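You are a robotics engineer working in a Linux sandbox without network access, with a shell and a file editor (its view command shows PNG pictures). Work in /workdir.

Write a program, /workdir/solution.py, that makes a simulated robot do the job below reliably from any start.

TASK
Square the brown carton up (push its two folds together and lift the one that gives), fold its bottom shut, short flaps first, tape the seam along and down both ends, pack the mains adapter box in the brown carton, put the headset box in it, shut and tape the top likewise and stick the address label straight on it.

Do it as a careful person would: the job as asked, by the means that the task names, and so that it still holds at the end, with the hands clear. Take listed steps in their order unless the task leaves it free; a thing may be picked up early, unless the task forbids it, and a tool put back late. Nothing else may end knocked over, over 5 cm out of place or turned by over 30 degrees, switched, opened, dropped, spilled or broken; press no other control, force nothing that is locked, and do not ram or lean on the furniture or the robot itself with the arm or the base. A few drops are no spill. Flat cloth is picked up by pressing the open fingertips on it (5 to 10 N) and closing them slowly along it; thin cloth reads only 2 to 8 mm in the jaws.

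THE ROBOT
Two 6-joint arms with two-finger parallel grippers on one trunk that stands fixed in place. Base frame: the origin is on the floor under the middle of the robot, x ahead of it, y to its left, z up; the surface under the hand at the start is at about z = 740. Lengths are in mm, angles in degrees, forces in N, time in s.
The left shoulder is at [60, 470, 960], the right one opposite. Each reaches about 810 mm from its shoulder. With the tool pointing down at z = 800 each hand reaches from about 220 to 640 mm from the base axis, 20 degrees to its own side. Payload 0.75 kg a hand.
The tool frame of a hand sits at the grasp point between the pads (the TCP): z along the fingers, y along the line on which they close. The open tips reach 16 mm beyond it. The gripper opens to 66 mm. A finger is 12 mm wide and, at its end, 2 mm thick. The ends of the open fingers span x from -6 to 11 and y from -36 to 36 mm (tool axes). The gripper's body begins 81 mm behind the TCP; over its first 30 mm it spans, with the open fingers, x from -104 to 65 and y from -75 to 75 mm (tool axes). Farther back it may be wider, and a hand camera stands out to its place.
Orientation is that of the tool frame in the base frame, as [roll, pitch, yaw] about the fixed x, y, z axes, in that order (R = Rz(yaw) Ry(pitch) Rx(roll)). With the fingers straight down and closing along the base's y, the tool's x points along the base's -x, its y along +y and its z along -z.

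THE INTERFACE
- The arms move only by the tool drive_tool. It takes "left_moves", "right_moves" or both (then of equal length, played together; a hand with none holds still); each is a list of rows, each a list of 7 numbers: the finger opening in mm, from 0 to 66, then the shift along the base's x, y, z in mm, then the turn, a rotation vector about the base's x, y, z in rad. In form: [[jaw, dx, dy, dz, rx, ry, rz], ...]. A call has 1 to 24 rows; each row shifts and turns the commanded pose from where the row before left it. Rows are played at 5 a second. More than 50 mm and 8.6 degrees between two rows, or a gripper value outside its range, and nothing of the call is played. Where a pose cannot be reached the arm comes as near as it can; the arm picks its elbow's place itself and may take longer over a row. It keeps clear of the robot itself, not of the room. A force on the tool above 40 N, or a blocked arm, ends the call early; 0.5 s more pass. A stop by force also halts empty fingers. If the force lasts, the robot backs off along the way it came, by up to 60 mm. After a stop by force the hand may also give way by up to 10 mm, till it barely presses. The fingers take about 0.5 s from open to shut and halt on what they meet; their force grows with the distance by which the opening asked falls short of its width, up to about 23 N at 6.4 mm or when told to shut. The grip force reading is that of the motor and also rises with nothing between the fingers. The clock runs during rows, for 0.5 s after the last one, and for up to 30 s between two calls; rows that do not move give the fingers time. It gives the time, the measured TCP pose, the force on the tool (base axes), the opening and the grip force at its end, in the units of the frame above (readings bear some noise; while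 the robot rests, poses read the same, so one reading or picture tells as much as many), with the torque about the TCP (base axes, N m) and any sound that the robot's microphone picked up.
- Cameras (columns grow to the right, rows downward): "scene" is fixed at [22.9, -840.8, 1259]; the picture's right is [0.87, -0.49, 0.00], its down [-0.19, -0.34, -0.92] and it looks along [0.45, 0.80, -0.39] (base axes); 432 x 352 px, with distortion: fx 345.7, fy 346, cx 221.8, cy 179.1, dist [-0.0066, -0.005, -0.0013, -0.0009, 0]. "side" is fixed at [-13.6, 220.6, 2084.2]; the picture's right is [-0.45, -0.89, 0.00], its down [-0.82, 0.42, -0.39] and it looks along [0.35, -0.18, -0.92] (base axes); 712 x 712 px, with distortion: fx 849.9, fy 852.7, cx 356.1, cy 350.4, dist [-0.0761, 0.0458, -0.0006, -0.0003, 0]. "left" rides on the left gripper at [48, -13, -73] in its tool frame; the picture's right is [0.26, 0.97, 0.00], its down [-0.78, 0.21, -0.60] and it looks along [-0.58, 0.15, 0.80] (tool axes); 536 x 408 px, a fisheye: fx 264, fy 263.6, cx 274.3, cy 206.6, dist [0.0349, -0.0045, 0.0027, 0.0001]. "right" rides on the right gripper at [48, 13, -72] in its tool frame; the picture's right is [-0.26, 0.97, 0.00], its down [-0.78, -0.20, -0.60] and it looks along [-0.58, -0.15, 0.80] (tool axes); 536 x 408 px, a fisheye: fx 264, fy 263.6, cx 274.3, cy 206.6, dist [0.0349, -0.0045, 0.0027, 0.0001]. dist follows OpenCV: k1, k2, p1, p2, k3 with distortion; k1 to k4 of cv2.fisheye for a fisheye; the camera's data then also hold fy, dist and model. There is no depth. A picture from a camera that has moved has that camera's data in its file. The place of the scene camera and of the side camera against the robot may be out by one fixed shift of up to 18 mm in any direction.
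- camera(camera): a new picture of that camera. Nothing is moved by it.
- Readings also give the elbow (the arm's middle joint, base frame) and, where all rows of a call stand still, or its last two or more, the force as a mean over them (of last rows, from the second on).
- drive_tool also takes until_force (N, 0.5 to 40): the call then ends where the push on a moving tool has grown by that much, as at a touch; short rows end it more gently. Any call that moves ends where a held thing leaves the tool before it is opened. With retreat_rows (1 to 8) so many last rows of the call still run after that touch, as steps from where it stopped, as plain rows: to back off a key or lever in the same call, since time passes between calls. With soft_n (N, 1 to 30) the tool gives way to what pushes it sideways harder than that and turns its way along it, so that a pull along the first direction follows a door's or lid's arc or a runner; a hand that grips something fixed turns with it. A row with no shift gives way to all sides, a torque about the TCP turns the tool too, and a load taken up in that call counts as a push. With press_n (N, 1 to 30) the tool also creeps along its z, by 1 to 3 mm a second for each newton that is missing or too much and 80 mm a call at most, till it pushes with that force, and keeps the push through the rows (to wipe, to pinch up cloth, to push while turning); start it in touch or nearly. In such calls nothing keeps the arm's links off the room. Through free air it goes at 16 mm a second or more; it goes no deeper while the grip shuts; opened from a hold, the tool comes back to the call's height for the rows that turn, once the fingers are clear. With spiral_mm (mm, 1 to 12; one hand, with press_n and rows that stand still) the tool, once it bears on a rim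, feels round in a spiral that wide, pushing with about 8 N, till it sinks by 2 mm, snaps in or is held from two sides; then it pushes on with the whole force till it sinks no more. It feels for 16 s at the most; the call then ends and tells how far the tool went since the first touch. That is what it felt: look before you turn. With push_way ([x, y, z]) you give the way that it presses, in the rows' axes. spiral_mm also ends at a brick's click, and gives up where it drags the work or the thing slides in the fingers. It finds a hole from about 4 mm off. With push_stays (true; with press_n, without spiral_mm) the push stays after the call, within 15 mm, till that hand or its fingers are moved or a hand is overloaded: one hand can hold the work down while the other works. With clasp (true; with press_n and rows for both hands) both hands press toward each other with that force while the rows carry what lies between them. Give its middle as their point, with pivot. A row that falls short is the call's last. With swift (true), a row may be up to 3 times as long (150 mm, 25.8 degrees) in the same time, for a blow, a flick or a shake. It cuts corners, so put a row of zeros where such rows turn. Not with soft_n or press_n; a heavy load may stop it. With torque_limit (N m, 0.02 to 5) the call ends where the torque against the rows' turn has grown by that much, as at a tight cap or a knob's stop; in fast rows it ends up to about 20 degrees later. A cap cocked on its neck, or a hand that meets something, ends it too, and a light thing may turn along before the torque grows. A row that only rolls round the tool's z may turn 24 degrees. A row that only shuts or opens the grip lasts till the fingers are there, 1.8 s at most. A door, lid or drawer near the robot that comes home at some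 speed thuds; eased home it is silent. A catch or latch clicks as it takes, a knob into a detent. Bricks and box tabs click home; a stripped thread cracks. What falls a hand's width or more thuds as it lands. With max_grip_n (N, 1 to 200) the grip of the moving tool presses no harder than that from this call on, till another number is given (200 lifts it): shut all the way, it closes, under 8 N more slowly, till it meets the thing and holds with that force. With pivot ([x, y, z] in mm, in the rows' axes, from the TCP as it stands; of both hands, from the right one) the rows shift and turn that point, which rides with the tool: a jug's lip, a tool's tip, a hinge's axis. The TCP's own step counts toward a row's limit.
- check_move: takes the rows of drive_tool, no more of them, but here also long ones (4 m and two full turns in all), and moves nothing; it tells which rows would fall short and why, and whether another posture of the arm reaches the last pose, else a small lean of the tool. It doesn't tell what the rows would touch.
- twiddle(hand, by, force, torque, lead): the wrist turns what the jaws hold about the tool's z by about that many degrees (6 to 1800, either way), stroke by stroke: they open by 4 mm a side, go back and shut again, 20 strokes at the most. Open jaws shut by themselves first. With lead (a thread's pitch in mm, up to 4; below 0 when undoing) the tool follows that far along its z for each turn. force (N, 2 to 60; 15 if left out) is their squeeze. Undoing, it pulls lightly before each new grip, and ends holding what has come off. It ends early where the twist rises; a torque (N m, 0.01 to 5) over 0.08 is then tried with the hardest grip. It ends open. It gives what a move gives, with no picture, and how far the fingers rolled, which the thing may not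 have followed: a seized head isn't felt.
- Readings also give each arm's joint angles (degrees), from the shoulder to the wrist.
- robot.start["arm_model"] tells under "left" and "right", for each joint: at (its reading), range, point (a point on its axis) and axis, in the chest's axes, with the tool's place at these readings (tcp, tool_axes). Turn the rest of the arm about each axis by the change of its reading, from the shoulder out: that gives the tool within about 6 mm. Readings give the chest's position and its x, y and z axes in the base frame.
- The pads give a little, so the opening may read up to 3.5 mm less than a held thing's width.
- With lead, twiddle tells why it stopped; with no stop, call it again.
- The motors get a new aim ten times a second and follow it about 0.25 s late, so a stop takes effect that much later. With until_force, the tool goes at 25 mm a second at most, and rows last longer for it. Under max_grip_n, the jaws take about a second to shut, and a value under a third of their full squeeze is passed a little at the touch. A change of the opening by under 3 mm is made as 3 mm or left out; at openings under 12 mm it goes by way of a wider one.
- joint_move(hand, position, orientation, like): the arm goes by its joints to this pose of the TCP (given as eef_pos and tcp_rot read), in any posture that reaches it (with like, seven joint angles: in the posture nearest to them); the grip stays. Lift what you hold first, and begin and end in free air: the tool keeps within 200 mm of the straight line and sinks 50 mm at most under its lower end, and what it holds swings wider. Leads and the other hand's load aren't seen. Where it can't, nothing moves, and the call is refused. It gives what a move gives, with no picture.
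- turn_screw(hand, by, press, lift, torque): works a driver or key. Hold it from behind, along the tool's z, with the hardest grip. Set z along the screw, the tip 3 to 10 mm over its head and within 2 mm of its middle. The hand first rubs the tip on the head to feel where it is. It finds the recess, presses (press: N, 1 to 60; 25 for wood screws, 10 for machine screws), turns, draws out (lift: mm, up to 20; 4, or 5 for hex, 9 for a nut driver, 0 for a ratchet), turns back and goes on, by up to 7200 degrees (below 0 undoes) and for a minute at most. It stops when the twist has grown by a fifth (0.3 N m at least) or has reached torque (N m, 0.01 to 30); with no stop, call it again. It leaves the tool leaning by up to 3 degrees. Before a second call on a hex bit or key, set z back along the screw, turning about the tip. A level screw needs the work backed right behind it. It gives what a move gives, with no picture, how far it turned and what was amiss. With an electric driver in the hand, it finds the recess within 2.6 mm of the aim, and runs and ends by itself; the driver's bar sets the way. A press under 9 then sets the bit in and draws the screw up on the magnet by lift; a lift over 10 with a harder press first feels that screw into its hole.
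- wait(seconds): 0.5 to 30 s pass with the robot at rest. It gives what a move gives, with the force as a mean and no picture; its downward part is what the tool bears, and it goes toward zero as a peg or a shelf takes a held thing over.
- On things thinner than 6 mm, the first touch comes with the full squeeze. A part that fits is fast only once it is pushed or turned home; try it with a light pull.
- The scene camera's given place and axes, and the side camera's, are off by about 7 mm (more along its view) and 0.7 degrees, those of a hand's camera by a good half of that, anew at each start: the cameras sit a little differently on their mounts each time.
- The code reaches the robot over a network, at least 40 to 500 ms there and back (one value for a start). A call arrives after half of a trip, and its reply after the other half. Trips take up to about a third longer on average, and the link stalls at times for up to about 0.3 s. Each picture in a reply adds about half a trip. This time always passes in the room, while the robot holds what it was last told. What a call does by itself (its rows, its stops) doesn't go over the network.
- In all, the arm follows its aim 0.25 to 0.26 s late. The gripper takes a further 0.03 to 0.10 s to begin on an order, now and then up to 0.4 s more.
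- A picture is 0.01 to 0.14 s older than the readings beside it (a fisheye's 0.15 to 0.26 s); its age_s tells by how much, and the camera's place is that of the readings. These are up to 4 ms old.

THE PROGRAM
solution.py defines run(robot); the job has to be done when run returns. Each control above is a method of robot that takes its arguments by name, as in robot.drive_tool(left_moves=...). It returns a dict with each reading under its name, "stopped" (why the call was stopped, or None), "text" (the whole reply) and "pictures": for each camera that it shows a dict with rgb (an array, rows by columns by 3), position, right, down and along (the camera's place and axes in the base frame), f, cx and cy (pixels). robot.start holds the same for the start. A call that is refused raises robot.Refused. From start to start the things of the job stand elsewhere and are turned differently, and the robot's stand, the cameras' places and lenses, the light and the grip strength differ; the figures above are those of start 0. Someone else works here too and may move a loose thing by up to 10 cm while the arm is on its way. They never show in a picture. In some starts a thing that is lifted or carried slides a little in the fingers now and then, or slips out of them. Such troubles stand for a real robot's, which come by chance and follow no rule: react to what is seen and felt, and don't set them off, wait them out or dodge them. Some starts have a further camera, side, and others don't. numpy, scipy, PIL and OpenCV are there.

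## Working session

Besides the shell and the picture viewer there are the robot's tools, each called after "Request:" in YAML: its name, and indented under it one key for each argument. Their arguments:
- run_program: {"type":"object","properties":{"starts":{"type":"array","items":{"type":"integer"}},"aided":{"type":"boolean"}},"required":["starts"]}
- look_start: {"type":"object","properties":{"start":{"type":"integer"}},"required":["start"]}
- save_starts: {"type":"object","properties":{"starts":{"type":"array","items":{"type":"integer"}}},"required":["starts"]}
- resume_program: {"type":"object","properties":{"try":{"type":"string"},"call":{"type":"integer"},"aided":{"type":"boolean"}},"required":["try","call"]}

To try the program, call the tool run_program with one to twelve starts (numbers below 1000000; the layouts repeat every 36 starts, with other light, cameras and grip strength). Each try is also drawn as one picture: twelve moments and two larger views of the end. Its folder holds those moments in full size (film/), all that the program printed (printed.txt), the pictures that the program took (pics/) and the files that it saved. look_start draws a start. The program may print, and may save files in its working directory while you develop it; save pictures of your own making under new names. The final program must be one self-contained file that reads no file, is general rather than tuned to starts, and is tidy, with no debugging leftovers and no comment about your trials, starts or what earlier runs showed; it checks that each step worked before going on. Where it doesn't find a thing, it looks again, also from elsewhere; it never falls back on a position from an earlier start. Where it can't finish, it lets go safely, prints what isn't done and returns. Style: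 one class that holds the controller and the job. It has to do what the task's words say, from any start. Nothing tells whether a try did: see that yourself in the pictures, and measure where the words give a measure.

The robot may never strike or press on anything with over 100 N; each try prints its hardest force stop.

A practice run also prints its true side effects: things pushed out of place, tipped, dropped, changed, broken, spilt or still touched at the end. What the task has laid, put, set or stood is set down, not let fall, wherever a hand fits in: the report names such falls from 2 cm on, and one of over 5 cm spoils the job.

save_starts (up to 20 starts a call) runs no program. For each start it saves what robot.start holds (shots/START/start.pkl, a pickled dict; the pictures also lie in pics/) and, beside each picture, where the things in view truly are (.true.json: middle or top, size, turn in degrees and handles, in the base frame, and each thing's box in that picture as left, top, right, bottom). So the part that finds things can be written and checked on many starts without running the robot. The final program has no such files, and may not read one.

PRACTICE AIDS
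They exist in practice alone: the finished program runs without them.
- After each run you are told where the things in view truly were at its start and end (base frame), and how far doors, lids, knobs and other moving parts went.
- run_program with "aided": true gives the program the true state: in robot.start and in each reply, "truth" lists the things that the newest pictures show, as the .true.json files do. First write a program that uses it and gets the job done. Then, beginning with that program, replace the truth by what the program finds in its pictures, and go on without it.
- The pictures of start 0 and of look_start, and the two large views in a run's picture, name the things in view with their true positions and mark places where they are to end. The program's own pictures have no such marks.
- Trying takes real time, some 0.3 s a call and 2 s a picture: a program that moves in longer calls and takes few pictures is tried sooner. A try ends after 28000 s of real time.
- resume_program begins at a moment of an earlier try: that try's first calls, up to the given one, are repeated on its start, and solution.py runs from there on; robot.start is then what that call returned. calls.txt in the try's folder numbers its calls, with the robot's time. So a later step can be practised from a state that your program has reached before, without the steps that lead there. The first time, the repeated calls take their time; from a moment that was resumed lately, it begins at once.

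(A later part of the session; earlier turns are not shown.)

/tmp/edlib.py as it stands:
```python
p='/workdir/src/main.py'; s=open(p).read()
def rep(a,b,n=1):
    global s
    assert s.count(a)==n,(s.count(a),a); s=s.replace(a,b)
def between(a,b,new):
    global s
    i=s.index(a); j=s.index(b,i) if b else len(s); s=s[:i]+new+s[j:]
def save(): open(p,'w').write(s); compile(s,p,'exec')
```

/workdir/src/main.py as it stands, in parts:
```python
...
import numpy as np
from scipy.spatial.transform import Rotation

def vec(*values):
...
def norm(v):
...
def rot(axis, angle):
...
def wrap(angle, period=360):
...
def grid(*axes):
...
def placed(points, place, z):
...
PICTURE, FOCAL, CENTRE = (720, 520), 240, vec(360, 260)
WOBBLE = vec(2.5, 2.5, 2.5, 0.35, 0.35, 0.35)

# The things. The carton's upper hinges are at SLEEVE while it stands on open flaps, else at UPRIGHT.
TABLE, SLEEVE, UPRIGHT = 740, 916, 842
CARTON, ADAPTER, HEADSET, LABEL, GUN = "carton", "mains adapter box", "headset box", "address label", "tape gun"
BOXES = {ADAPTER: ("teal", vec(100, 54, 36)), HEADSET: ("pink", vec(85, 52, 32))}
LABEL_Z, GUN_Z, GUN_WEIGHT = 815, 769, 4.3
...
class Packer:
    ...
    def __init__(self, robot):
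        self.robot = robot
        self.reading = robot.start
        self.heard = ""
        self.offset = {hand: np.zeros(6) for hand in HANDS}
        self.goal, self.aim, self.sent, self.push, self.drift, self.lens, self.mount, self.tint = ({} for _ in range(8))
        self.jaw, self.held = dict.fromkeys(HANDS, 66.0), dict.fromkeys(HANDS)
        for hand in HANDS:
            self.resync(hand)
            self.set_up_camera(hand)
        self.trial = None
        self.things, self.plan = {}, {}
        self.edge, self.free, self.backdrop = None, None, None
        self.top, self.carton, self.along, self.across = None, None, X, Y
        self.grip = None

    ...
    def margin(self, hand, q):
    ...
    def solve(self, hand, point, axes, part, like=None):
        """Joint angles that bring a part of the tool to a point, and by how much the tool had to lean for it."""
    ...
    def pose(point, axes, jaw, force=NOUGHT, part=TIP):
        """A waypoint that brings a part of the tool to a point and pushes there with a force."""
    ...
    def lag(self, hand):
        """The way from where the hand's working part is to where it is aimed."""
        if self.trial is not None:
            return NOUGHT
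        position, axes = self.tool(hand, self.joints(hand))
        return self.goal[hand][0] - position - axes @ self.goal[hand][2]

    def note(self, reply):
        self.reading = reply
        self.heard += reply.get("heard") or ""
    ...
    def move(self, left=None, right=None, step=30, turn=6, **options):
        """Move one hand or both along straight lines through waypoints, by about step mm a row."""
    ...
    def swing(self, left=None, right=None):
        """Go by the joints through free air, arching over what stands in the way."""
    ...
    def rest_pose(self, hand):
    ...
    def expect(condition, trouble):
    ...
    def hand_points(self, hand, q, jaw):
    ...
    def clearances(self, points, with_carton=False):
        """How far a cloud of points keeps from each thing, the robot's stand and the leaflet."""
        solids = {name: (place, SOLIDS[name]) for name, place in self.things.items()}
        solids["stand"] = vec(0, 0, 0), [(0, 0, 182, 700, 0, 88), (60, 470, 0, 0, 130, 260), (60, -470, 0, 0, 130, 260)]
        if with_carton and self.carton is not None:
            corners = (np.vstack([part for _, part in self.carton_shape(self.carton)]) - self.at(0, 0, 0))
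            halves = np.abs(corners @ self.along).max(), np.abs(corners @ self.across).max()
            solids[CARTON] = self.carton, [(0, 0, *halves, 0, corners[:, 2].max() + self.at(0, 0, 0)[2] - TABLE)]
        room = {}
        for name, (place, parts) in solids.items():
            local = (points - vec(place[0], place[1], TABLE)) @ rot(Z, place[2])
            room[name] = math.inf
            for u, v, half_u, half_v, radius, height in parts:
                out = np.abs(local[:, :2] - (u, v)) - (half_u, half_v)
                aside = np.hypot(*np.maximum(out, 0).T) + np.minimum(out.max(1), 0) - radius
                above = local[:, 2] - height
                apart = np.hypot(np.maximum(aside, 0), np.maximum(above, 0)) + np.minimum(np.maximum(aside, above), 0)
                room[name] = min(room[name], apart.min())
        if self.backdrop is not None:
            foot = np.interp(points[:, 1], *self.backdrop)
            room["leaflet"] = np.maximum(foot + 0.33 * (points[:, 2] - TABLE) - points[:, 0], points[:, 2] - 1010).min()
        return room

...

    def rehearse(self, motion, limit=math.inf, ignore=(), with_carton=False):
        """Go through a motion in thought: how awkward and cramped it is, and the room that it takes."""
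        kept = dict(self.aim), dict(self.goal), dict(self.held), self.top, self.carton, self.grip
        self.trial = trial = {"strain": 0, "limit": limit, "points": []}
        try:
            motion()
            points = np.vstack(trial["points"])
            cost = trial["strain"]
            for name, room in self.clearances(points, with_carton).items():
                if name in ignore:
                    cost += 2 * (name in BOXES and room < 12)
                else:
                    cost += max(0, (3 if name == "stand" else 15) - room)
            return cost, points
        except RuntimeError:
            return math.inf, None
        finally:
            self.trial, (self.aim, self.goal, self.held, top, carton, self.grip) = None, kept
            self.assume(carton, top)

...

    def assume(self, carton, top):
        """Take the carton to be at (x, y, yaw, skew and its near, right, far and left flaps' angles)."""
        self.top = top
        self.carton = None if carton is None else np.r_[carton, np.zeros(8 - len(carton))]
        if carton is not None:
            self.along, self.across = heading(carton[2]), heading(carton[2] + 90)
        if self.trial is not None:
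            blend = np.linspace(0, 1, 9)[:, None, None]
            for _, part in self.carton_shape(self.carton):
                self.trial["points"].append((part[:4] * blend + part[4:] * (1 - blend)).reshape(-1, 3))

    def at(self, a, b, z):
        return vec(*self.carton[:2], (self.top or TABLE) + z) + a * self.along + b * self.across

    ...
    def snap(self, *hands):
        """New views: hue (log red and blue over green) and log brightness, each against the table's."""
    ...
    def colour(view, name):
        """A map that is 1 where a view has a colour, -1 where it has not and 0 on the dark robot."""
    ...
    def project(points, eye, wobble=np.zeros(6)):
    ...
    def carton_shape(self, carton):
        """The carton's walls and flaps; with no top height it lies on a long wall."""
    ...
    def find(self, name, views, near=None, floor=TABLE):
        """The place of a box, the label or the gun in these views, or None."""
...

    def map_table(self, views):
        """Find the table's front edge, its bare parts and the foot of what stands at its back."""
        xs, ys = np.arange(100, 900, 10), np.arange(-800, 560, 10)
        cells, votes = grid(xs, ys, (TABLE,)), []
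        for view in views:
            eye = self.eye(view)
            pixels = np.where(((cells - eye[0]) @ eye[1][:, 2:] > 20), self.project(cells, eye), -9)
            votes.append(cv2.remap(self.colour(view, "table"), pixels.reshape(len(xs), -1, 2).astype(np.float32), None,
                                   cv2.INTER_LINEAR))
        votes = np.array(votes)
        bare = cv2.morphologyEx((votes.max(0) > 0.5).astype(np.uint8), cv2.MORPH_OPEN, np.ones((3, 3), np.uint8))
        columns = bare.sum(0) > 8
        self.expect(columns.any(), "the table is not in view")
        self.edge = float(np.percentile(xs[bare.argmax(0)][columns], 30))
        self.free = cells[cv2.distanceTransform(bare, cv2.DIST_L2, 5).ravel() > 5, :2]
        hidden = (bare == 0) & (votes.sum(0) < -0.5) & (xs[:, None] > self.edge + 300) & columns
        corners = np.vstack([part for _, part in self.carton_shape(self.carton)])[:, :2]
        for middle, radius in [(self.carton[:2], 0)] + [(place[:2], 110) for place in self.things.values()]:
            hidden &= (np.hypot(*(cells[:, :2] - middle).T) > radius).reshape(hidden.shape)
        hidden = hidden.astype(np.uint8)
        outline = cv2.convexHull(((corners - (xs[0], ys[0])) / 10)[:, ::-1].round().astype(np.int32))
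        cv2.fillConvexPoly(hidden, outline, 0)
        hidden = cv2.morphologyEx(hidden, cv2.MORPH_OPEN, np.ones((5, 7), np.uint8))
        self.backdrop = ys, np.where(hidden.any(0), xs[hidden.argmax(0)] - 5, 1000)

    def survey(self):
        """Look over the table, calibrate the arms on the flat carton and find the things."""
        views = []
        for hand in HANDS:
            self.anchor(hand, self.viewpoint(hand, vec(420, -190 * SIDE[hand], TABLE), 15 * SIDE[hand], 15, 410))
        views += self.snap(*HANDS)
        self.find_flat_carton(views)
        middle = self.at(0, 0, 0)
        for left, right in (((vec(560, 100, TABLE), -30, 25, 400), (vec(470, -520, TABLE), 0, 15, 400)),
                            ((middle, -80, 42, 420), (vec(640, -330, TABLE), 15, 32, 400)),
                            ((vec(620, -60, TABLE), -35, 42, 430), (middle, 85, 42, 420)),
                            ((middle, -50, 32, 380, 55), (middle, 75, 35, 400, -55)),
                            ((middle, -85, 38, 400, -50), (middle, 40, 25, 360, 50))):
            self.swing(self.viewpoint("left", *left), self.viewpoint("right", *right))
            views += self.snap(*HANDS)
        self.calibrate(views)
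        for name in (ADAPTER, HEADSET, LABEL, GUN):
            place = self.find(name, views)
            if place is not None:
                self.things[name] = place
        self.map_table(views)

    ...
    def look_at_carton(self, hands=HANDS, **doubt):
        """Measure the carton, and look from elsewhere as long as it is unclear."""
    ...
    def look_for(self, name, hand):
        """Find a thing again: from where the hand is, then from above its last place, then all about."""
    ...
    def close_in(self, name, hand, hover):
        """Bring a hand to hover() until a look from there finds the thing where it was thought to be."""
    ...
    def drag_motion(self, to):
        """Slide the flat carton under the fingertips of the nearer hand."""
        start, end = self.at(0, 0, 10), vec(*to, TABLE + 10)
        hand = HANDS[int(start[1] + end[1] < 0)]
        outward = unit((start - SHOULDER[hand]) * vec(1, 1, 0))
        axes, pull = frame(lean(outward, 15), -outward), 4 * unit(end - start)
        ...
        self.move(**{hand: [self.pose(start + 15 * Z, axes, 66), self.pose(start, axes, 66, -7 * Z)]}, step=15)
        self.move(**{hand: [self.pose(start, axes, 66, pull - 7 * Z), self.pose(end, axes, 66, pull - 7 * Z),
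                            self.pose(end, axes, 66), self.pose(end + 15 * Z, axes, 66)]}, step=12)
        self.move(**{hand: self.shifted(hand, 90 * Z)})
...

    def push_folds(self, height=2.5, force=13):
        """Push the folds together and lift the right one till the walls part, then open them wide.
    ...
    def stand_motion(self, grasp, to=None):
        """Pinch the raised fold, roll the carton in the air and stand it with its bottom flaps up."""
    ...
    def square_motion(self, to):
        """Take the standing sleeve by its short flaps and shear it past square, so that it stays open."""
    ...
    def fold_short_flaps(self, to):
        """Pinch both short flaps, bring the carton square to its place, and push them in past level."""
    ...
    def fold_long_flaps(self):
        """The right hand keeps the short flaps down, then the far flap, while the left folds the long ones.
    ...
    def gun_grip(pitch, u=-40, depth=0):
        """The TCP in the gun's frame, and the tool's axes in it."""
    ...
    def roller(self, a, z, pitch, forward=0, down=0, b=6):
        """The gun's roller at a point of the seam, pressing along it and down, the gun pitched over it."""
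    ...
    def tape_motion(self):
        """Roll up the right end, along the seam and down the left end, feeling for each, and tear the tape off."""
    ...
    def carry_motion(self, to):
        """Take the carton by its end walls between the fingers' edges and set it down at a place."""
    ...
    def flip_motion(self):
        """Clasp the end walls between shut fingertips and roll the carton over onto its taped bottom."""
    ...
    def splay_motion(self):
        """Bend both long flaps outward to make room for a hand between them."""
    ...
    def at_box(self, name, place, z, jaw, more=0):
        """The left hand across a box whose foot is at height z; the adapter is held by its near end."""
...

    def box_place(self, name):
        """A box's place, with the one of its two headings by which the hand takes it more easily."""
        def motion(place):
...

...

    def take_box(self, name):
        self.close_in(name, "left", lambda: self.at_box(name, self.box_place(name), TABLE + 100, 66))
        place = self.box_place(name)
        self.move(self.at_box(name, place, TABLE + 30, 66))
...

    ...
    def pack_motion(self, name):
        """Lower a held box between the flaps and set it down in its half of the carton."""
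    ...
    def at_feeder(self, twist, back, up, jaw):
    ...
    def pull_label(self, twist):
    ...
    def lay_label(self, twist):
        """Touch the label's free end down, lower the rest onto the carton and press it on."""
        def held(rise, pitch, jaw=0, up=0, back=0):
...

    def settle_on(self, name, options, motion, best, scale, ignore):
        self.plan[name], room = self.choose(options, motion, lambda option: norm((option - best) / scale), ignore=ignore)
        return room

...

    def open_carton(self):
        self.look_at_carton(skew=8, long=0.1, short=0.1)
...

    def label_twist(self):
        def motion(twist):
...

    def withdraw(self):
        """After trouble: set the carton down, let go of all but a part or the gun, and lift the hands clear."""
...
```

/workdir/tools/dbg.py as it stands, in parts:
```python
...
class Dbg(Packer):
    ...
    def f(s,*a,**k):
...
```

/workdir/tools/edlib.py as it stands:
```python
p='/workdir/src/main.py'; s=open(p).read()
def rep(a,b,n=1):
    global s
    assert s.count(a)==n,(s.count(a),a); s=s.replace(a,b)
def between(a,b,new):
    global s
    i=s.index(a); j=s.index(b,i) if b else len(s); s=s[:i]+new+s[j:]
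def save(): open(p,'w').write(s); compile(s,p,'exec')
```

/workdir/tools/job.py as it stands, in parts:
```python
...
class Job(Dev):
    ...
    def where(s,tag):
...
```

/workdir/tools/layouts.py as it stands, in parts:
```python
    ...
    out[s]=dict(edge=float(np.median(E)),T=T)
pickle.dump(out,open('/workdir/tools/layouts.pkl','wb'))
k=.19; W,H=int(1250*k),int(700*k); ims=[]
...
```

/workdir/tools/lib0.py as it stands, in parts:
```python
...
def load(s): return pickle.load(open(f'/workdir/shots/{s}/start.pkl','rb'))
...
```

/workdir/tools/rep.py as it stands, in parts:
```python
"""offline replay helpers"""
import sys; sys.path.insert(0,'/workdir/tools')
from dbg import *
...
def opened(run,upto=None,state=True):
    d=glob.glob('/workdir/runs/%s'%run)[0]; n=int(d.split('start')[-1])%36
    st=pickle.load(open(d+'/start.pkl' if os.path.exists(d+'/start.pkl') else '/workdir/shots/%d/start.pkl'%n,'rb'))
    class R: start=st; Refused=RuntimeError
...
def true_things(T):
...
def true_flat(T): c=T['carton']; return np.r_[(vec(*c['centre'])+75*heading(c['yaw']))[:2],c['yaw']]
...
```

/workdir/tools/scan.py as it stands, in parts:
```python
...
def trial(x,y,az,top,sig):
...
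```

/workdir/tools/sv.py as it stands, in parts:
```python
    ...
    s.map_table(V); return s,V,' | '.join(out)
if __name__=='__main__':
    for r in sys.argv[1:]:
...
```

View /workdir/view/a.png

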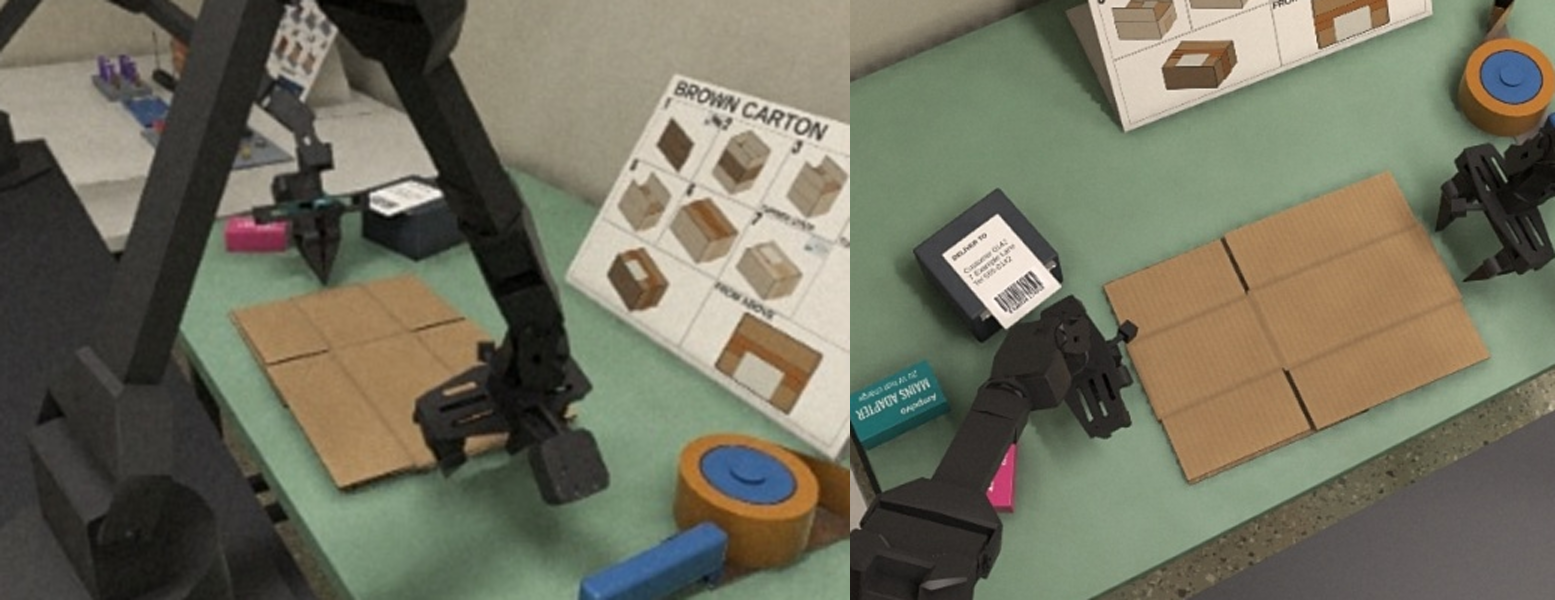

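```bash
cd /workdir; for r in 39 56; do grep -E "lag|grip|tape|FAIL" runs/085_start$r/log.txt | grep -v find | sed 's/\. / /g; s/  */ /g; s/\[ /[/g' | cut -c1-150; echo; done
```

```text
 276 grip [-43.4 -16.5 -9.4] beta 50.4 y [-0.0, -1.0, -0.0] (79, 0.81)
 280 lag right [-0.2 2 -2.4] at [125 6 -58.] 
 288 lag right [-1.9 -3.3 -3 ] at [103 6 15.] rip, riprip
 291 lag right [-8 0.5 1.1] at [50 6 18.] rip
 307 lag right [-7.1 -2.2 2.8] at [-85 8 17.] riprip, rip, riprip, rip
 314 lag right [1.1 3.3 -0.9] at [-125 9 -9.] riprip
 328 tape_motion [410.6 -111.8 -46.6] z866 tilt 90 bb90 fb90 lb90 rb90 lw92 ripsnap
 349 tape 999999999999999999999 99999999999200000 99999999998200000 bb90 fb90 lb90 rb90 lw92 (212, 0.93)
 557 FAIL shut and tape the top RuntimeError('a move was cut short (stopped in row 7 (left hand): the force on the tool passed its limit at 50 N (the 
 618 grip [-39.9 -16.5 1.6] beta 52.5 y [-0.0, -1.0, 0.0] (94, 0.86)
 622 lag right [-1.5 -0.5 -10.3] at [125 6 -58.] rip, snap, rip
 630 lag right [-6.9 10.3 6.7] at [104 6 15.] snap, rip, rip
 631 lag right [-7.6 13.7 16.1] at [104 6 8.] 
 632 lag right [-7.4 12.7 16 ] at [104 6 -2.] snap
 632 FAIL shut and tape the top RuntimeError('the roller does not meet the carton') [('shut_and_tape', 1412), ('tape_motion', 1104), ('feel', 1094)] c
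 712 grip [-41.6 -16.5 -0 ] beta 52.8 y [-0.0, -1.0, 0.0] (83, 0.86)
 716 lag right [-1.3 -1.1 -11.5] at [125 6 -58.] rip
 724 lag right [-6.6 8.8 5.8] at [104 6 15.] rip, rip
 725 lag right [-7.5 11.8 15.3] at [104 6 9.] 
 726 lag right [-7.7 12.1 15.8] at [104 6 -1.] snap
 726 FAIL shut and tape the top RuntimeError('the roller does not meet the carton') [('shut_and_tape', 1412), ('tape_motion', 1104), ('feel', 1094)] c

 26 opening [0 40 30 20.] {'heads': 12, 'tape ': 15}
 34 opening [0 40 30 20.] {'heads': 12, 'tape ': 15}
 46 opening [0 0 30 20.] {'heads': 12, 'tape ': 14}
 244 grip [-46 -16.5 -10.4] beta 49.6 y [-0.0, -1.0, 0.01] (61, 0.84)
 248 lag right [1.6 3.8 -1.2] at [125 6 -58.] 
 256 lag right [-3.9 -1.4 -3.7] at [101 6 15.] rip, riprip
 260 lag right [-7.5 2.9 1 ] at [48 6 19.] rip, rip
 276 lag right [-7.4 -2.5 3 ] at [-87 8 18.] rip, rip, riprip, rip
 282 lag right [-3.6 1.6 -1.1] at [-127 9 -8.] riprip
 296 tape_motion [373.4 -103.5 -43.1] z866 tilt 90 bb90 fb90 lb90 rb90 lw92 ripsnap
 327 tape 999999999999999999999 99999999999200000 99999999997110000 bb90 fb90 lb90 rb90 lw92 (206, 0.92)
 446 FAIL pack the headset box RuntimeError('a move was cut short (stopped in row 3 (left hand): the force on the tool passed its limit at 40 N (the r
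 551 FAIL shut and tape the top RuntimeError('a long flap is not between the fingers') [('shut_and_tape', 1406), ('fold_long_flaps', 996), ('take', 97
 653 grip [-50.3 -16.5 -4.4] beta 52.6 y [-0.0, -1.0, 0.02] (71, 0.8)
 657 lag right [1.9 -2 -5.7] at [125 6 -58.] rip
 665 lag right [-0.8 -7.1 -5.6] at [101 6 15.] snap, rip, rip
 666 lag right [-1.2 3.2 0.5] at [101 6 21.] 
 669 lag right [-4 -1.2 2.4] at [48 6 20.] rip
 686 lag right [-6 -5.2 -2.3] at [-87 8 18.] riprip, rip, riprip, rip
 692 lag right [4 -2.5 -3.4] at [-127 9 -3.] riprip
 705 tape_motion [391.9 -110.5 -39.1] z792 tilt 90 bb90 fb90 lb90 rb90 bt90 ft90 lt90 rt90 lw87 rip, snap, ripsnap
 736 tape 999999999999999999999 99999999999999999 99999999999999999 bb90 fb90 lb90 rb90 bt90 ft90 lt90 rt90 lw87 (215, 0.87)
```

```bash
cd /workdir; cat > /tmp/e.py <<'E'
import sys; sys.path.insert(0,'/workdir/tools')
from edlib import *
between('''    def rehearse(self''','''    def assume(self''','''    def rehearse(self, motion, limit=math.inf, ignore=(), with_carton=False, parking=math.inf):
        """Go through a motion in thought: how awkward and cramped it is, and the room that it takes.
        A box that is in the way costs no more than parking it."""
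        kept = self.trial, dict(self.aim), dict(self.goal), dict(self.held), self.top, self.carton, self.grip
        self.trial = trial = {"strain": 0, "cost": 0, "limit": limit, "points": []}
        try:
            motion()
            points = np.vstack(trial["points"])
            return trial["strain"] + trial["cost"] + sum(
                min(max(0, (3 if name == "stand" else ROOM) - room), parking if name in BOXES else math.inf)
                for name, room in self.clearances(points, with_carton).items() if name not in ignore), points
        except RuntimeError:
            return math.inf, None
        finally:
            self.trial, self.aim, self.goal, self.held, top, carton, self.grip = kept
            self.assume(carton, top)

    def choose(self, options, motion, dislike=lambda option: 0, **rehearsal):
        """The option with which a motion goes best, what that costs and the room that it takes."""
        best = None, math.inf, None
        for disliked, option in sorted(((dislike(option), option) for option in options), key=lambda pair: pair[0]):
            if disliked >= best[1]:
                break
            cost, points = self.rehearse(lambda: motion(option), best[1] - disliked, **rehearsal)
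            if cost + disliked < best[1]:
                best = option, cost + disliked, points
        self.expect(best[0] is not None, "there is no way within the arms' reach")
        return best

''')
between('''        if self.trial is not None:
            blend = np.linspace(0, 1, 9)''','''    def at(self, a, b, z)''','''        if self.trial is not None:
            blend = np.linspace(0, 1, 9)[:, None, None]
            edges = np.vstack([(part[:4] * blend + part[4:] * (1 - blend)).reshape(-1, 3)
                               for _, part in self.carton_shape(self.carton)])
            self.trial["points"] += [edges, edges[::3] + (edges.mean(0) - edges[::3]) * (0.5, 0.5, 0)]

''')
rep('''WOBBLE = vec(2.5, 2.5, 2.5, 0.35, 0.35, 0.35)
''','''WOBBLE = vec(2.5, 2.5, 2.5, 0.35, 0.35, 0.35)

# Planning: the cells of the table's map, the room to keep from things, and the cost of parking a box.
XS, YS = np.arange(100, 900, 10), np.arange(-800, 560, 10)
ROOM, PARKING = 18, 4
''')
between('''    def map_table(self''','''    def survey(self''','''    def map_table(self, views):
        """Find the table's front edge, its bare parts and the foot of what stands at its back."""
        cells, votes = grid(XS, YS, (TABLE,)), []
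        for view in views:
            eye = self.eye(view)
            pixels = np.where(((cells - eye[0]) @ eye[1][:, 2:] > 20), self.project(cells, eye), -9)
            votes.append(cv2.remap(self.colour(view, "table"), pixels.reshape(len(XS), -1, 2).astype(np.float32), None,
                                   cv2.INTER_LINEAR))
        votes = np.array(votes)
        bare = cv2.morphologyEx((votes.max(0) > 0.5).astype(np.uint8), cv2.MORPH_OPEN, np.ones((3, 3), np.uint8))
        columns = bare.sum(0) > 8
        self.expect(columns.any(), "the table is not in view")
        self.edge = float(np.percentile(XS[bare.argmax(0)][columns], 30))
        near = {name: (np.hypot(*(cells[:, :2] - place[:2]).T) < (75 if name in BOXES else 110)).reshape(bare.shape)
                for name, place in self.things.items()}
        corners = np.vstack([part for _, part in self.carton_shape(self.carton)])[:, :2]
        outline = cv2.convexHull(((corners - (XS[0], YS[0])) / 10)[:, ::-1].round().astype(np.int32))
        under = cv2.fillConvexPoly(np.zeros_like(bare), outline, 1) > 0
        hidden = (bare == 0) & ~under & (votes.sum(0) < -0.5) & (XS[:, None] > self.edge + 300) & columns
        self.bare = bare > 0
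        for name, covered in near.items():
            hidden &= ~covered
            self.bare |= covered & ~under & (XS[:, None] > self.edge) & columns & (name in BOXES)
        hidden = cv2.morphologyEx(hidden.astype(np.uint8), cv2.MORPH_OPEN, np.ones((5, 7), np.uint8))
        self.backdrop = np.where(hidden.any(0), XS[hidden.argmax(0)] - 5, 1000)

''')
rep("np.interp(points[:, 1], *self.backdrop)","np.interp(points[:, 1], YS, self.backdrop)")
rep("self.edge, self.free, self.backdrop","self.edge, self.bare, self.backdrop")
between('''    def box_place(self''','''    def take_box(self''','''    def pick_motion(self, name, place):
        self.swing(self.at_box(name, place, TABLE + 100, 66))
        self.move([self.at_box(name, place, TABLE + z, jaw) for z, jaw in ((50, 66), (0, 66), (170, 0))])

    def box_grasp(self, name):
        """A box's place, with the one of its two headings by which the hand takes it more easily."""
        places = [np.r_[self.things[name][:2], wrap(self.things[name][2] + turn)] for turn in (0, 180)]
        return self.choose(places, lambda place: self.pick_motion(name, place),
                           lambda place: abs(wrap(place[2] + 40)) / 200, ignore=[name], with_carton=True)

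    def is_handy(self, name):
        """Whether a box can be taken from where it lies beside the carton."""
        return self.rehearse(lambda: self.pick_motion(name, self.box_grasp(name)[0]), ignore=[name], with_carton=True)[0] < 6

''')
rep("self.at_box(name, self.box_place(name), TABLE + 100, 66))\n        place = self.box_place(name)","self.at_box(name, self.box_grasp(name)[0], TABLE + 100, 66))\n        place = self.box_grasp(name)[0]")
between('''    def settle_on(self''','''    def open_carton(self''','''    def settle_on(self, name, options, motion, best, scale, **rehearsal):
        self.plan[name], _, room = self.choose(options, motion, lambda option: norm((option - best) / scale), **rehearsal)
        return room

    def places(self, ys, *yaws):
        return grid(max(self.edge + 115, 340) + np.arange(0, 130, 15), ys, *yaws)

    def plan_opening(self, **rehearsal):
        """Choose how far to slide the flat carton before opening it, and how to take it up then."""
        def motion(option):
            if option[:2].any():
                self.drag_motion(self.carton[:2] + option[:2])
            self.push_folds()
            self.stand_motion(option[2:])

        options = [option for option in grid(range(-120, 121, 40), range(-160, 281, 40), (30, 42), (20, 5, 35))
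                   if self.carton[0] + option[0] > self.edge + 90 or not option[:2].any()]
        return self.settle_on("opening", options, motion, vec(0, 0, 30, 20), vec(10, 10, 8, 10), **rehearsal)

    def plan_standing(self, shift, **rehearsal):
        def motion(place):
            self.assume(np.r_[self.carton[:2] + shift, self.carton[2], 26], None)
            self.stand_motion(self.plan["opening"][2:], place)
            self.square_motion(self.plan["bottom"])

        return self.settle_on("standing", self.places(range(-180, 31, 30)), motion, self.plan["bottom"][:2] + (15, 30), 40,
                              **rehearsal)

    def make_plan(self):
        """Choose where each part of the job is done. Gives the room that it takes till the boxes are packed."""
        def closing(place):
            self.fold_short_flaps(place)
            self.fold_long_flaps()
            self.grip = self.gun_grip(49, -46, 8)
            self.swing(right=self.roller(200, 20, 85))
            self.tape_motion()
            self.grip = None

        def bottom(place):
            self.assume(np.r_[place[:2], place[2] - 4, 74], SLEEVE)
            closing(place)

        def packing(place):
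            self.assume(np.r_[self.plan["bottom"], np.full(5, 90)], SLEEVE)
            self.carry_motion(place)
            self.flip_motion()
            self.splay_motion()
            for name in BOXES:
                self.trial["cost"] += PARKING * (not self.is_handy(name))
                self.pack_motion(name)

        def top(place):
            self.assume(np.r_[self.plan["packing"], 90, -15, 0, -15, 0], UPRIGHT)
            closing(place)
            self.trial["cost"] += self.label_grasp()[1] / 2

        closings = self.places(range(-220, 31, 25), range(-52, -35, 4))
        packings = self.places(range(-160, 81, 30), range(-106, -57, 8))
        rooms = [self.settle_on("bottom", closings, bottom, vec(370, -95, -48), vec(25, 25, 3), parking=PARKING),
                 self.settle_on("packing", packings, packing, vec(370, -40, -82), vec(30, 40, 8), parking=PARKING / 2),
                 self.plan_opening(parking=PARKING)]
        self.settle_on("top", closings, top, vec(370, -95, -48), vec(25, 25, 3), ignore=BOXES)
        return np.vstack(rooms + [self.plan_standing(self.plan["opening"][:2], parking=PARKING)])

    def parking_place(self, name, room):
        """A bare part of the table, outside the given room, from which a box can be taken again."""
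        def is_free(place):
            foot = placed(grid(*[np.linspace(-0.5, 0.5, 4)] * 2, (0.5,)) * BOXES[name][1], place, TABLE)
            cells = np.clip(np.round((foot[:, :2] - (XS[0], YS[0])) / 10).astype(int), 0, np.subtract(self.bare.shape, 1))
            return (self.bare[tuple(cells.T)].all() and low.query(foot)[0].min() > ROOM + 8
                    and all(gap > 15 for other, gap in self.clearances(foot).items() if other != name))

        def motion(place):
            self.assume(np.r_[self.plan["packing"], 90, -15, 0, -15, 0], UPRIGHT)
            self.pick_motion(name, place)

        low = KDTree(np.minimum(room[room[:, 2] < TABLE + 36 + ROOM], (math.inf, math.inf, TABLE + 18)))
        places = filter(is_free, grid(XS[8:60:2], YS[80::2], range(-135, 91, 22)))
        return self.choose(places, motion, lambda place: norm((place - vec(350, 300, -40)) / 70), ignore=[name],
                           with_carton=True)[0]

    # ---------------------------------------------------------------- the job

    def park(self, name, room):
        place = self.parking_place(name, room)
        if self.held["left"] != name:
            self.take_box(name)
        self.things[name] = place
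        self.park_motion(name, place)

    def is_in_the_way(self, name, room):
        def motion():
            self.assume(np.r_[self.plan["packing"], 90, -15, 0, -15, 0], UPRIGHT)
            self.expect(self.is_handy(name) and self.clearances(room)[name] > ROOM - PARKING, "it has to be parked")

        return self.rehearse(motion)[1] is None

    def clear_the_way(self):
        for name, hand in ((ADAPTER, "left"), (HEADSET, "left"), (LABEL, "left"), (GUN, "right")):
            if name not in self.things:
                self.look_for(name, hand)
        room = self.make_plan()
        for name in sorted(BOXES, key=lambda name: name != self.held["left"]):
            if self.held["left"] == name or self.is_in_the_way(name, room):
                self.park(name, room)

''')
rep("from scipy.spatial.transform import Rotation","from scipy.spatial import KDTree\nfrom scipy.spatial.transform import Rotation")
between('''    def label_twist(self''','''    def withdraw(self''','''    def label_grasp(self):
        """The twist of the pinch with which the label is best pulled and laid, and what that costs."""
        def dislike(twist):
            return abs(twist) / 5 + self.rehearse(lambda: self.pull_label(twist), ignore=[LABEL, *BOXES], with_carton=True)[0]

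        return self.choose(range(-40, 41, 10), self.lay_label, dislike, ignore=BOXES)

    def stick_label(self):
        self.swing(right=self.rest_pose("right"))
        if self.held["left"] != LABEL:
            self.close_in(LABEL, "left", lambda: self.at_feeder(self.label_grasp()[0], 70, 60, 66))
            self.pull_label(self.label_grasp()[0])
            self.snap("left")
        self.lay_label(self.label_grasp()[0])
        views = self.look_at_carton(long=1, short=0.1)
        place = self.find(LABEL, views, np.r_[self.at(0, -30, 0)[:2], self.carton[2]], TABLE + UPRIGHT + 5 - LABEL_Z)
        self.expect(place is not None, "the label is not on the carton")

''')
rep("self.pose(end, axes, 66, pull - 7 * Z),\n                            self.pose(end, axes, 66), self.pose(end + 15 * Z, axes, 66)]","self.pose(end + 2 * pull, axes, 66, pull - 7 * Z),\n                            self.pose(end, axes, 66), self.pose(end + 15 * Z, axes, 66)]")
save()
E
python3 /tmp/e.py; cat > tools/mock.py <<'E'
"""offline rehearsal of the plan on the 36 layouts"""
import sys; sys.path.insert(0,'/workdir/tools')
from rep import *
LOUD=os.environ.get('LOUD'); LAY=pickle.load(open('/workdir/tools/layouts.pkl','rb'))
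class M(Packer):
    loud=False
    def imagine(s,hand,w,like):
        if s.loud and s.depth==1:
            q,sl=s.solve(hand,*w[:3],like); st=sl+max(0,6-s.margin(hand,q))+.7*max(0,11-abs(q[4])); r={n[:9]:round(r) for n,r in s.clearances(s.hand_points(hand,q,w[3])).items() if r<(3 if n=='stand' else 15) and n not in BOXES}
            if st>2 or r: print('   ',[(f.name,f.lineno) for f in traceback.extract_stack() if f.filename.endswith('main.py') and f.name not in('move','swing','both','push','roll')][-1],hand,q.round(),'slack',sl,r)
        super().imagine(hand,w,like)
    depth=0
    def rehearse(s,*a,**k):
        s.depth+=1
        try: return super().rehearse(*a,**k)
        finally: s.depth-=1
    def choose(s,options,motion,dislike=lambda o:0,**k):
        o,c,p=super().choose(options,motion,dislike,**k)
        if s.trial is None:
            s.loud=LOUD; s.rehearse(lambda:motion(o),**k); s.loud=False; own=c-dislike(o)
            s.out.append('%s%s%s'%(motion.__qualname__.split('.')[1][:4] if 'motion' in motion.__name__ else motion.__name__[:2],','.join('%.0f'%x for x in np.ravel(o)),' !%.0f%s'%(own,{n[:4]:round(r) for n,r in s.clearances(p).items() if r<(3 if n=='stand' else 15) and n not in BOXES} or '') if own>4.5 else ''))
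        return o,c,p
    def take_box(s,name): s.out.append('TAKE'+name[0]+'%.0f'%s.box_grasp(name)[1]); s.out.pop(-2)
    def park_motion(s,*a): pass
def mock(n):
    st=pickle.load(open('/workdir/shots/%d/start.pkl'%n,'rb'))
    class R: start=st; Refused=RuntimeError
    s=M(R()); s.out=[]; L=LAY[n]; T={k.replace('brown ',''):v for k,v in L['T'].items()}; s.edge=L['edge']; s.things=true_things(T); f=true_flat(T); s.assume(np.r_[f,2],None)
    if GUN not in s.things: s.things[GUN]=vec(s.edge+185,f[1]-335,0)
    s.backdrop=np.where(abs(YS-f[1])<230,max(s.edge+390,540),1000.)
    c=(grid(XS,YS)-f[:2])@rot(Z,f[2])[:2,:2]
    s.bare=(XS[:,None]>s.edge)&(YS<L['end']-5)&(XS[:,None]<np.minimum(s.backdrop,s.edge+560))&~(np.abs(c)<(190,130)).all(1).reshape(len(XS),-1)
    return s
if __name__=='__main__':
    for n in map(int,sys.argv[1:]) if sys.argv[1:] else range(36):
        s=mock(n); t=time.process_time()
        try: s.clear_the_way()
        except RuntimeError as e: s.out.append('FAIL '+str(e)[:20])
        print(n,'%.0fs'%(time.process_time()-t),' '.join(s.out).replace("'",''),flush=True)
E
export OMP_NUM_THREADS=1; (timeout 500 python3 tools/mock.py $(seq 0 17) > /tmp/m1 2>&1 & timeout 500 python3 tools/mock.py $(seq 18 35) > /tmp/m2 2>&1; wait); cat /tmp/m1 /tmp/m2
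```

```text
0 17s bo345,-95,-44 pa345,-70,-82 !10 plan-120,80,30,20 !6 to375,-95,-48 plan360,-60 park460,300,-47 !78 TAKEm0 park420,220,-69 !78 TAKEh5
1 21s bo370,-95,-48 pa340,-70,-82 !12 plan-40,80,30,20 !11{tape: 15} to355,-120,-48 plan385,-60 park360,300,-25 !78 TAKEm0 park260,340,-25 !78 TAKEh0
2 18s bo370,-95,-48 !7 pa340,-70,-82 !12 plan40,120,30,20 !10 to355,-120,-48 plan385,-60 !24{addr: -2} park440,200,-3 !78 TAKEm0 park560,200,85 !78 TAKEh0
3 12s bo409,-95,-48 !8 pa409,-10,-106 !12 plan-40,0,30,20 to409,-95,-48 plan424,-90 !6 park360,300,-47 !115 TAKEm0 park420,360,-25 !78 TAKEh0
4 22s bo347,-95,-44 pa377,-10,-98 !8 plan0,40,42,20 !10 to377,-95,-48 plan362,-60 park340,340,-47 !78 TAKEm0 park440,340,-47 !78 TAKEh1
5 17s bo370,-95,-48 pa370,-40,-98 !8 plan-80,40,30,5 !10{addr: 14, stan: 1} to370,-95,-48 plan355,30 !5{stan: 2} park320,360,-91 !78 TAKEm0 park280,260,-47 !78 TAKEh1
6 25s bo370,-95,-48 pa340,-70,-82 !10 plan-120,0,30,20 !32{tape: -6} to370,-95,-48 plan340,-120 park340,300,-47 !78 TAKEm0 park400,360,-25 !78 TAKEh0
7 14s bo363,-95,-48 !7 pa363,-40,-98 !10 plan-40,80,30,20 to378,-95,-48 plan363,-60 !6 park520,260,-3 !78 TAKEm0 park620,240,63 !91 TAKEh1
8 34s bo370,-95,-48 pa340,-70,-90 !8 plan0,40,30,20 !17{stan: -6} to355,-120,-48 !12 plan385,-60 !17{stan: -6} park280,340,-91 !78 TAKEm1 park440,180,-91 !78 TAKEh0
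9 14s bo405,-95,-52 !11 pa405,-40,-98 !16 plan-120,40,30,20 to405,-95,-48 plan420,-60 !10 park340,260,-91 !91 TAKEm1 park500,280,-3 !78 TAKEh0
10 38s bo361,-95,-48 !7 pa361,20,-98 !11 plan-40,40,30,20 to376,-120,-48 !26 plan376,-60 !6 park300,220,-47 !78 TAKEm0 park420,180,-3 !78 TAKEh0
11 11s bo397,-95,-48 !7 pa412,-10,-106 !10 plan-40,40,30,5 to397,-95,-48 plan412,-60 park340,260,-3 !78 TAKEm0 park580,240,85 !78 TAKEh0
12 14s bo357,-95,-44 !6 pa357,-40,-90 !10 plan-80,80,30,20 !5 to372,-95,-48 plan372,-90 park500,220,-3 !79 TAKEm3 park660,200,-135 !100 TAKEh1
13 14s bo374,-95,-48 !8 pa359,-40,-90 !12 plan0,40,30,20 to374,-95,-48 plan389,-60 park540,40,-3 !82 TAKEm0 park660,260,85 !95 TAKEh1
14 30s bo355,-120,-52 !8 pa340,-70,-82 !12 plan40,40,30,5 !43{addr: -10, tape: 9} to340,-145,-52 !6 plan340,-120 !25{addr: -3} park400,220,-47 !120 TAKEm0 park500,220,-47 !78 TAKEh0
15 23s bo368,-95,-48 pa353,-40,-90 !12 plan40,40,42,20 to353,-120,-48 plan368,-120 park340,320,-47 !104 TAKEm0 park420,360,-47 !78 TAKEh0
16 28s bo370,-95,-48 pa355,-40,-90 !10 plan40,120,30,20 !12{addr: 14} to355,-70,-48 !6 plan385,-60 !12{addr: 14} park380,360,-47 !78 TAKEm0 park480,340,-69 !78 TAKEh0
17 17s bo370,-95,-48 pa340,-40,-90 !10 plan-40,0,30,5 !8{tape: 14} to355,-120,-48 plan340,-30 park280,340,-69 !78 TAKEm0 park380,340,-47 !78 TAKEh9
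18 14s bo395,-95,-48 !6 pa410,-10,-106 !10 plan0,0,42,5 !9{tape: 13} to395,-95,-48 plan410,-60 park340,300,-47 !78 TAKEm0 park400,360,-25 !78 TAKEh1
19 16s bo347,-95,-44 pa347,-70,-82 !11 plan0,80,30,20 to377,-95,-48 plan362,-60 park320,320,19 !78 TAKEm0 park400,260,-3 !78 TAKEh0
20 17s bo370,-95,-48 pa355,-40,-90 !10 plan0,80,30,20 to355,-120,-52 plan400,-90 park340,320,-47 !83 TAKEm0 park260,280,-47 !78 TAKEh0
21 25s bo370,-95,-48 pa340,-70,-82 !10 plan-40,0,42,20 !58{stan: -55} to355,-120,-52 plan385,-90 !53{stan: -50} park340,320,-3 !78 TAKEm1 park580,320,-3 !78 TAKEh3
22 20s bo363,-95,-48 !7 pa363,-40,-98 !12 plan-40,160,30,20 !8 to363,-120,-48 plan378,-60 !8 park500,200,-91 !113 TAKEm0 park580,200,85 !84 TAKEh21
23 23s bo364,-95,-48 !7 pa349,-40,-90 !12 plan0,0,30,20 !29{stan: -10, leaf: 2} to349,-120,-48 plan379,-60 !8 park460,240,-47 !114 TAKEm0 park460,140,-47 !78 TAKEh1
24 22s bo340,-95,-44 pa340,-40,-90 !10 plan-40,80,30,5 !16{addr: 6} to355,-120,-52 plan355,0 !8{addr: 14} park380,340,-47 !78 TAKEm0 park240,300,-69 !78 TAKEh0
25 25s bo370,-95,-48 pa355,-40,-90 !8 plan-40,40,30,5 !34{stan: -18, leaf: 9} to340,-120,-48 plan400,-90 !19{stan: -7, leaf: 10} park260,260,-91 !78 TAKEm9 park420,280,-25 !78 TAKEh0
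26 11s bo403,-95,-48 !7 pa403,-10,-106 !11 plan0,40,30,20 to403,-95,-48 plan418,-60 !5 park340,300,-47 !95 TAKEm0 park340,200,-47 !78 TAKEh0
27 19s bo340,-95,-44 pa355,-40,-90 !10 plan-40,80,30,20 !12{tape: 14} to355,-120,-52 plan340,-60 park380,380,-47 !78 TAKEm1 park240,300,-69 !78 TAKEh0
28 11s bo401,-95,-48 !11 pa401,-10,-106 !13 plan-40,40,30,20 to401,-95,-48 plan416,-90 !5 park340,260,-3 !97 TAKEm0 park420,160,-25 !78 TAKEh0
29 17s bo345,-95,-44 pa345,-70,-82 !12 plan0,0,42,5 !11{tape: 11} to375,-95,-48 plan360,-120 !8{tape: 10} park340,340,-3 !78 TAKEm0 park400,260,-3 !78 TAKEh1
30 19s bo370,-95,-48 pa340,-70,-82 !10 plan-40,40,30,5 !10 to355,-120,-48 plan340,-30 park400,360,-47 !78 TAKEm0 park300,320,-25 !78 TAKEh2
31 16s bo443,-95,-52 !12 pa443,-10,-106 !19 plan0,80,30,20 !8 to443,-95,-52 plan458,-60 !15 park360,300,-91 !78 TAKEm0 park420,380,-25 !78 TAKEh8
32 16s bo345,-95,-44 pa360,-40,-90 !10 plan-40,0,42,20 !70{addr: 6, stan: -34} to375,-95,-48 plan345,-150 !44{stan: -35} park340,320,-47 !78 TAKEm0 park420,360,-47 !78 TAKEh13
33 21s bo366,-95,-48 pa351,-40,-90 !12 plan-40,80,30,20 !8 to351,-120,-44 plan381,-60 park380,300,-25 !78 TAKEm0 park280,300,-113 !78 TAKEh1
34 13s bo428,-95,-52 !10 pa413,-10,-106 !12 plan-40,120,30,20 !5 to413,-95,-48 plan443,-60 !9 park360,280,-47 !119 TAKEm0 park540,300,-25 !78 TAKEh0
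35 25s bo370,-95,-48 pa340,-70,-82 !14 plan40,80,30,20 !36{stan: -22} to355,-120,-52 plan385,-60 !22{stan: -19} park340,360,-47 !78 TAKEm1 park280,280,-47 !78 TAKEh26
```

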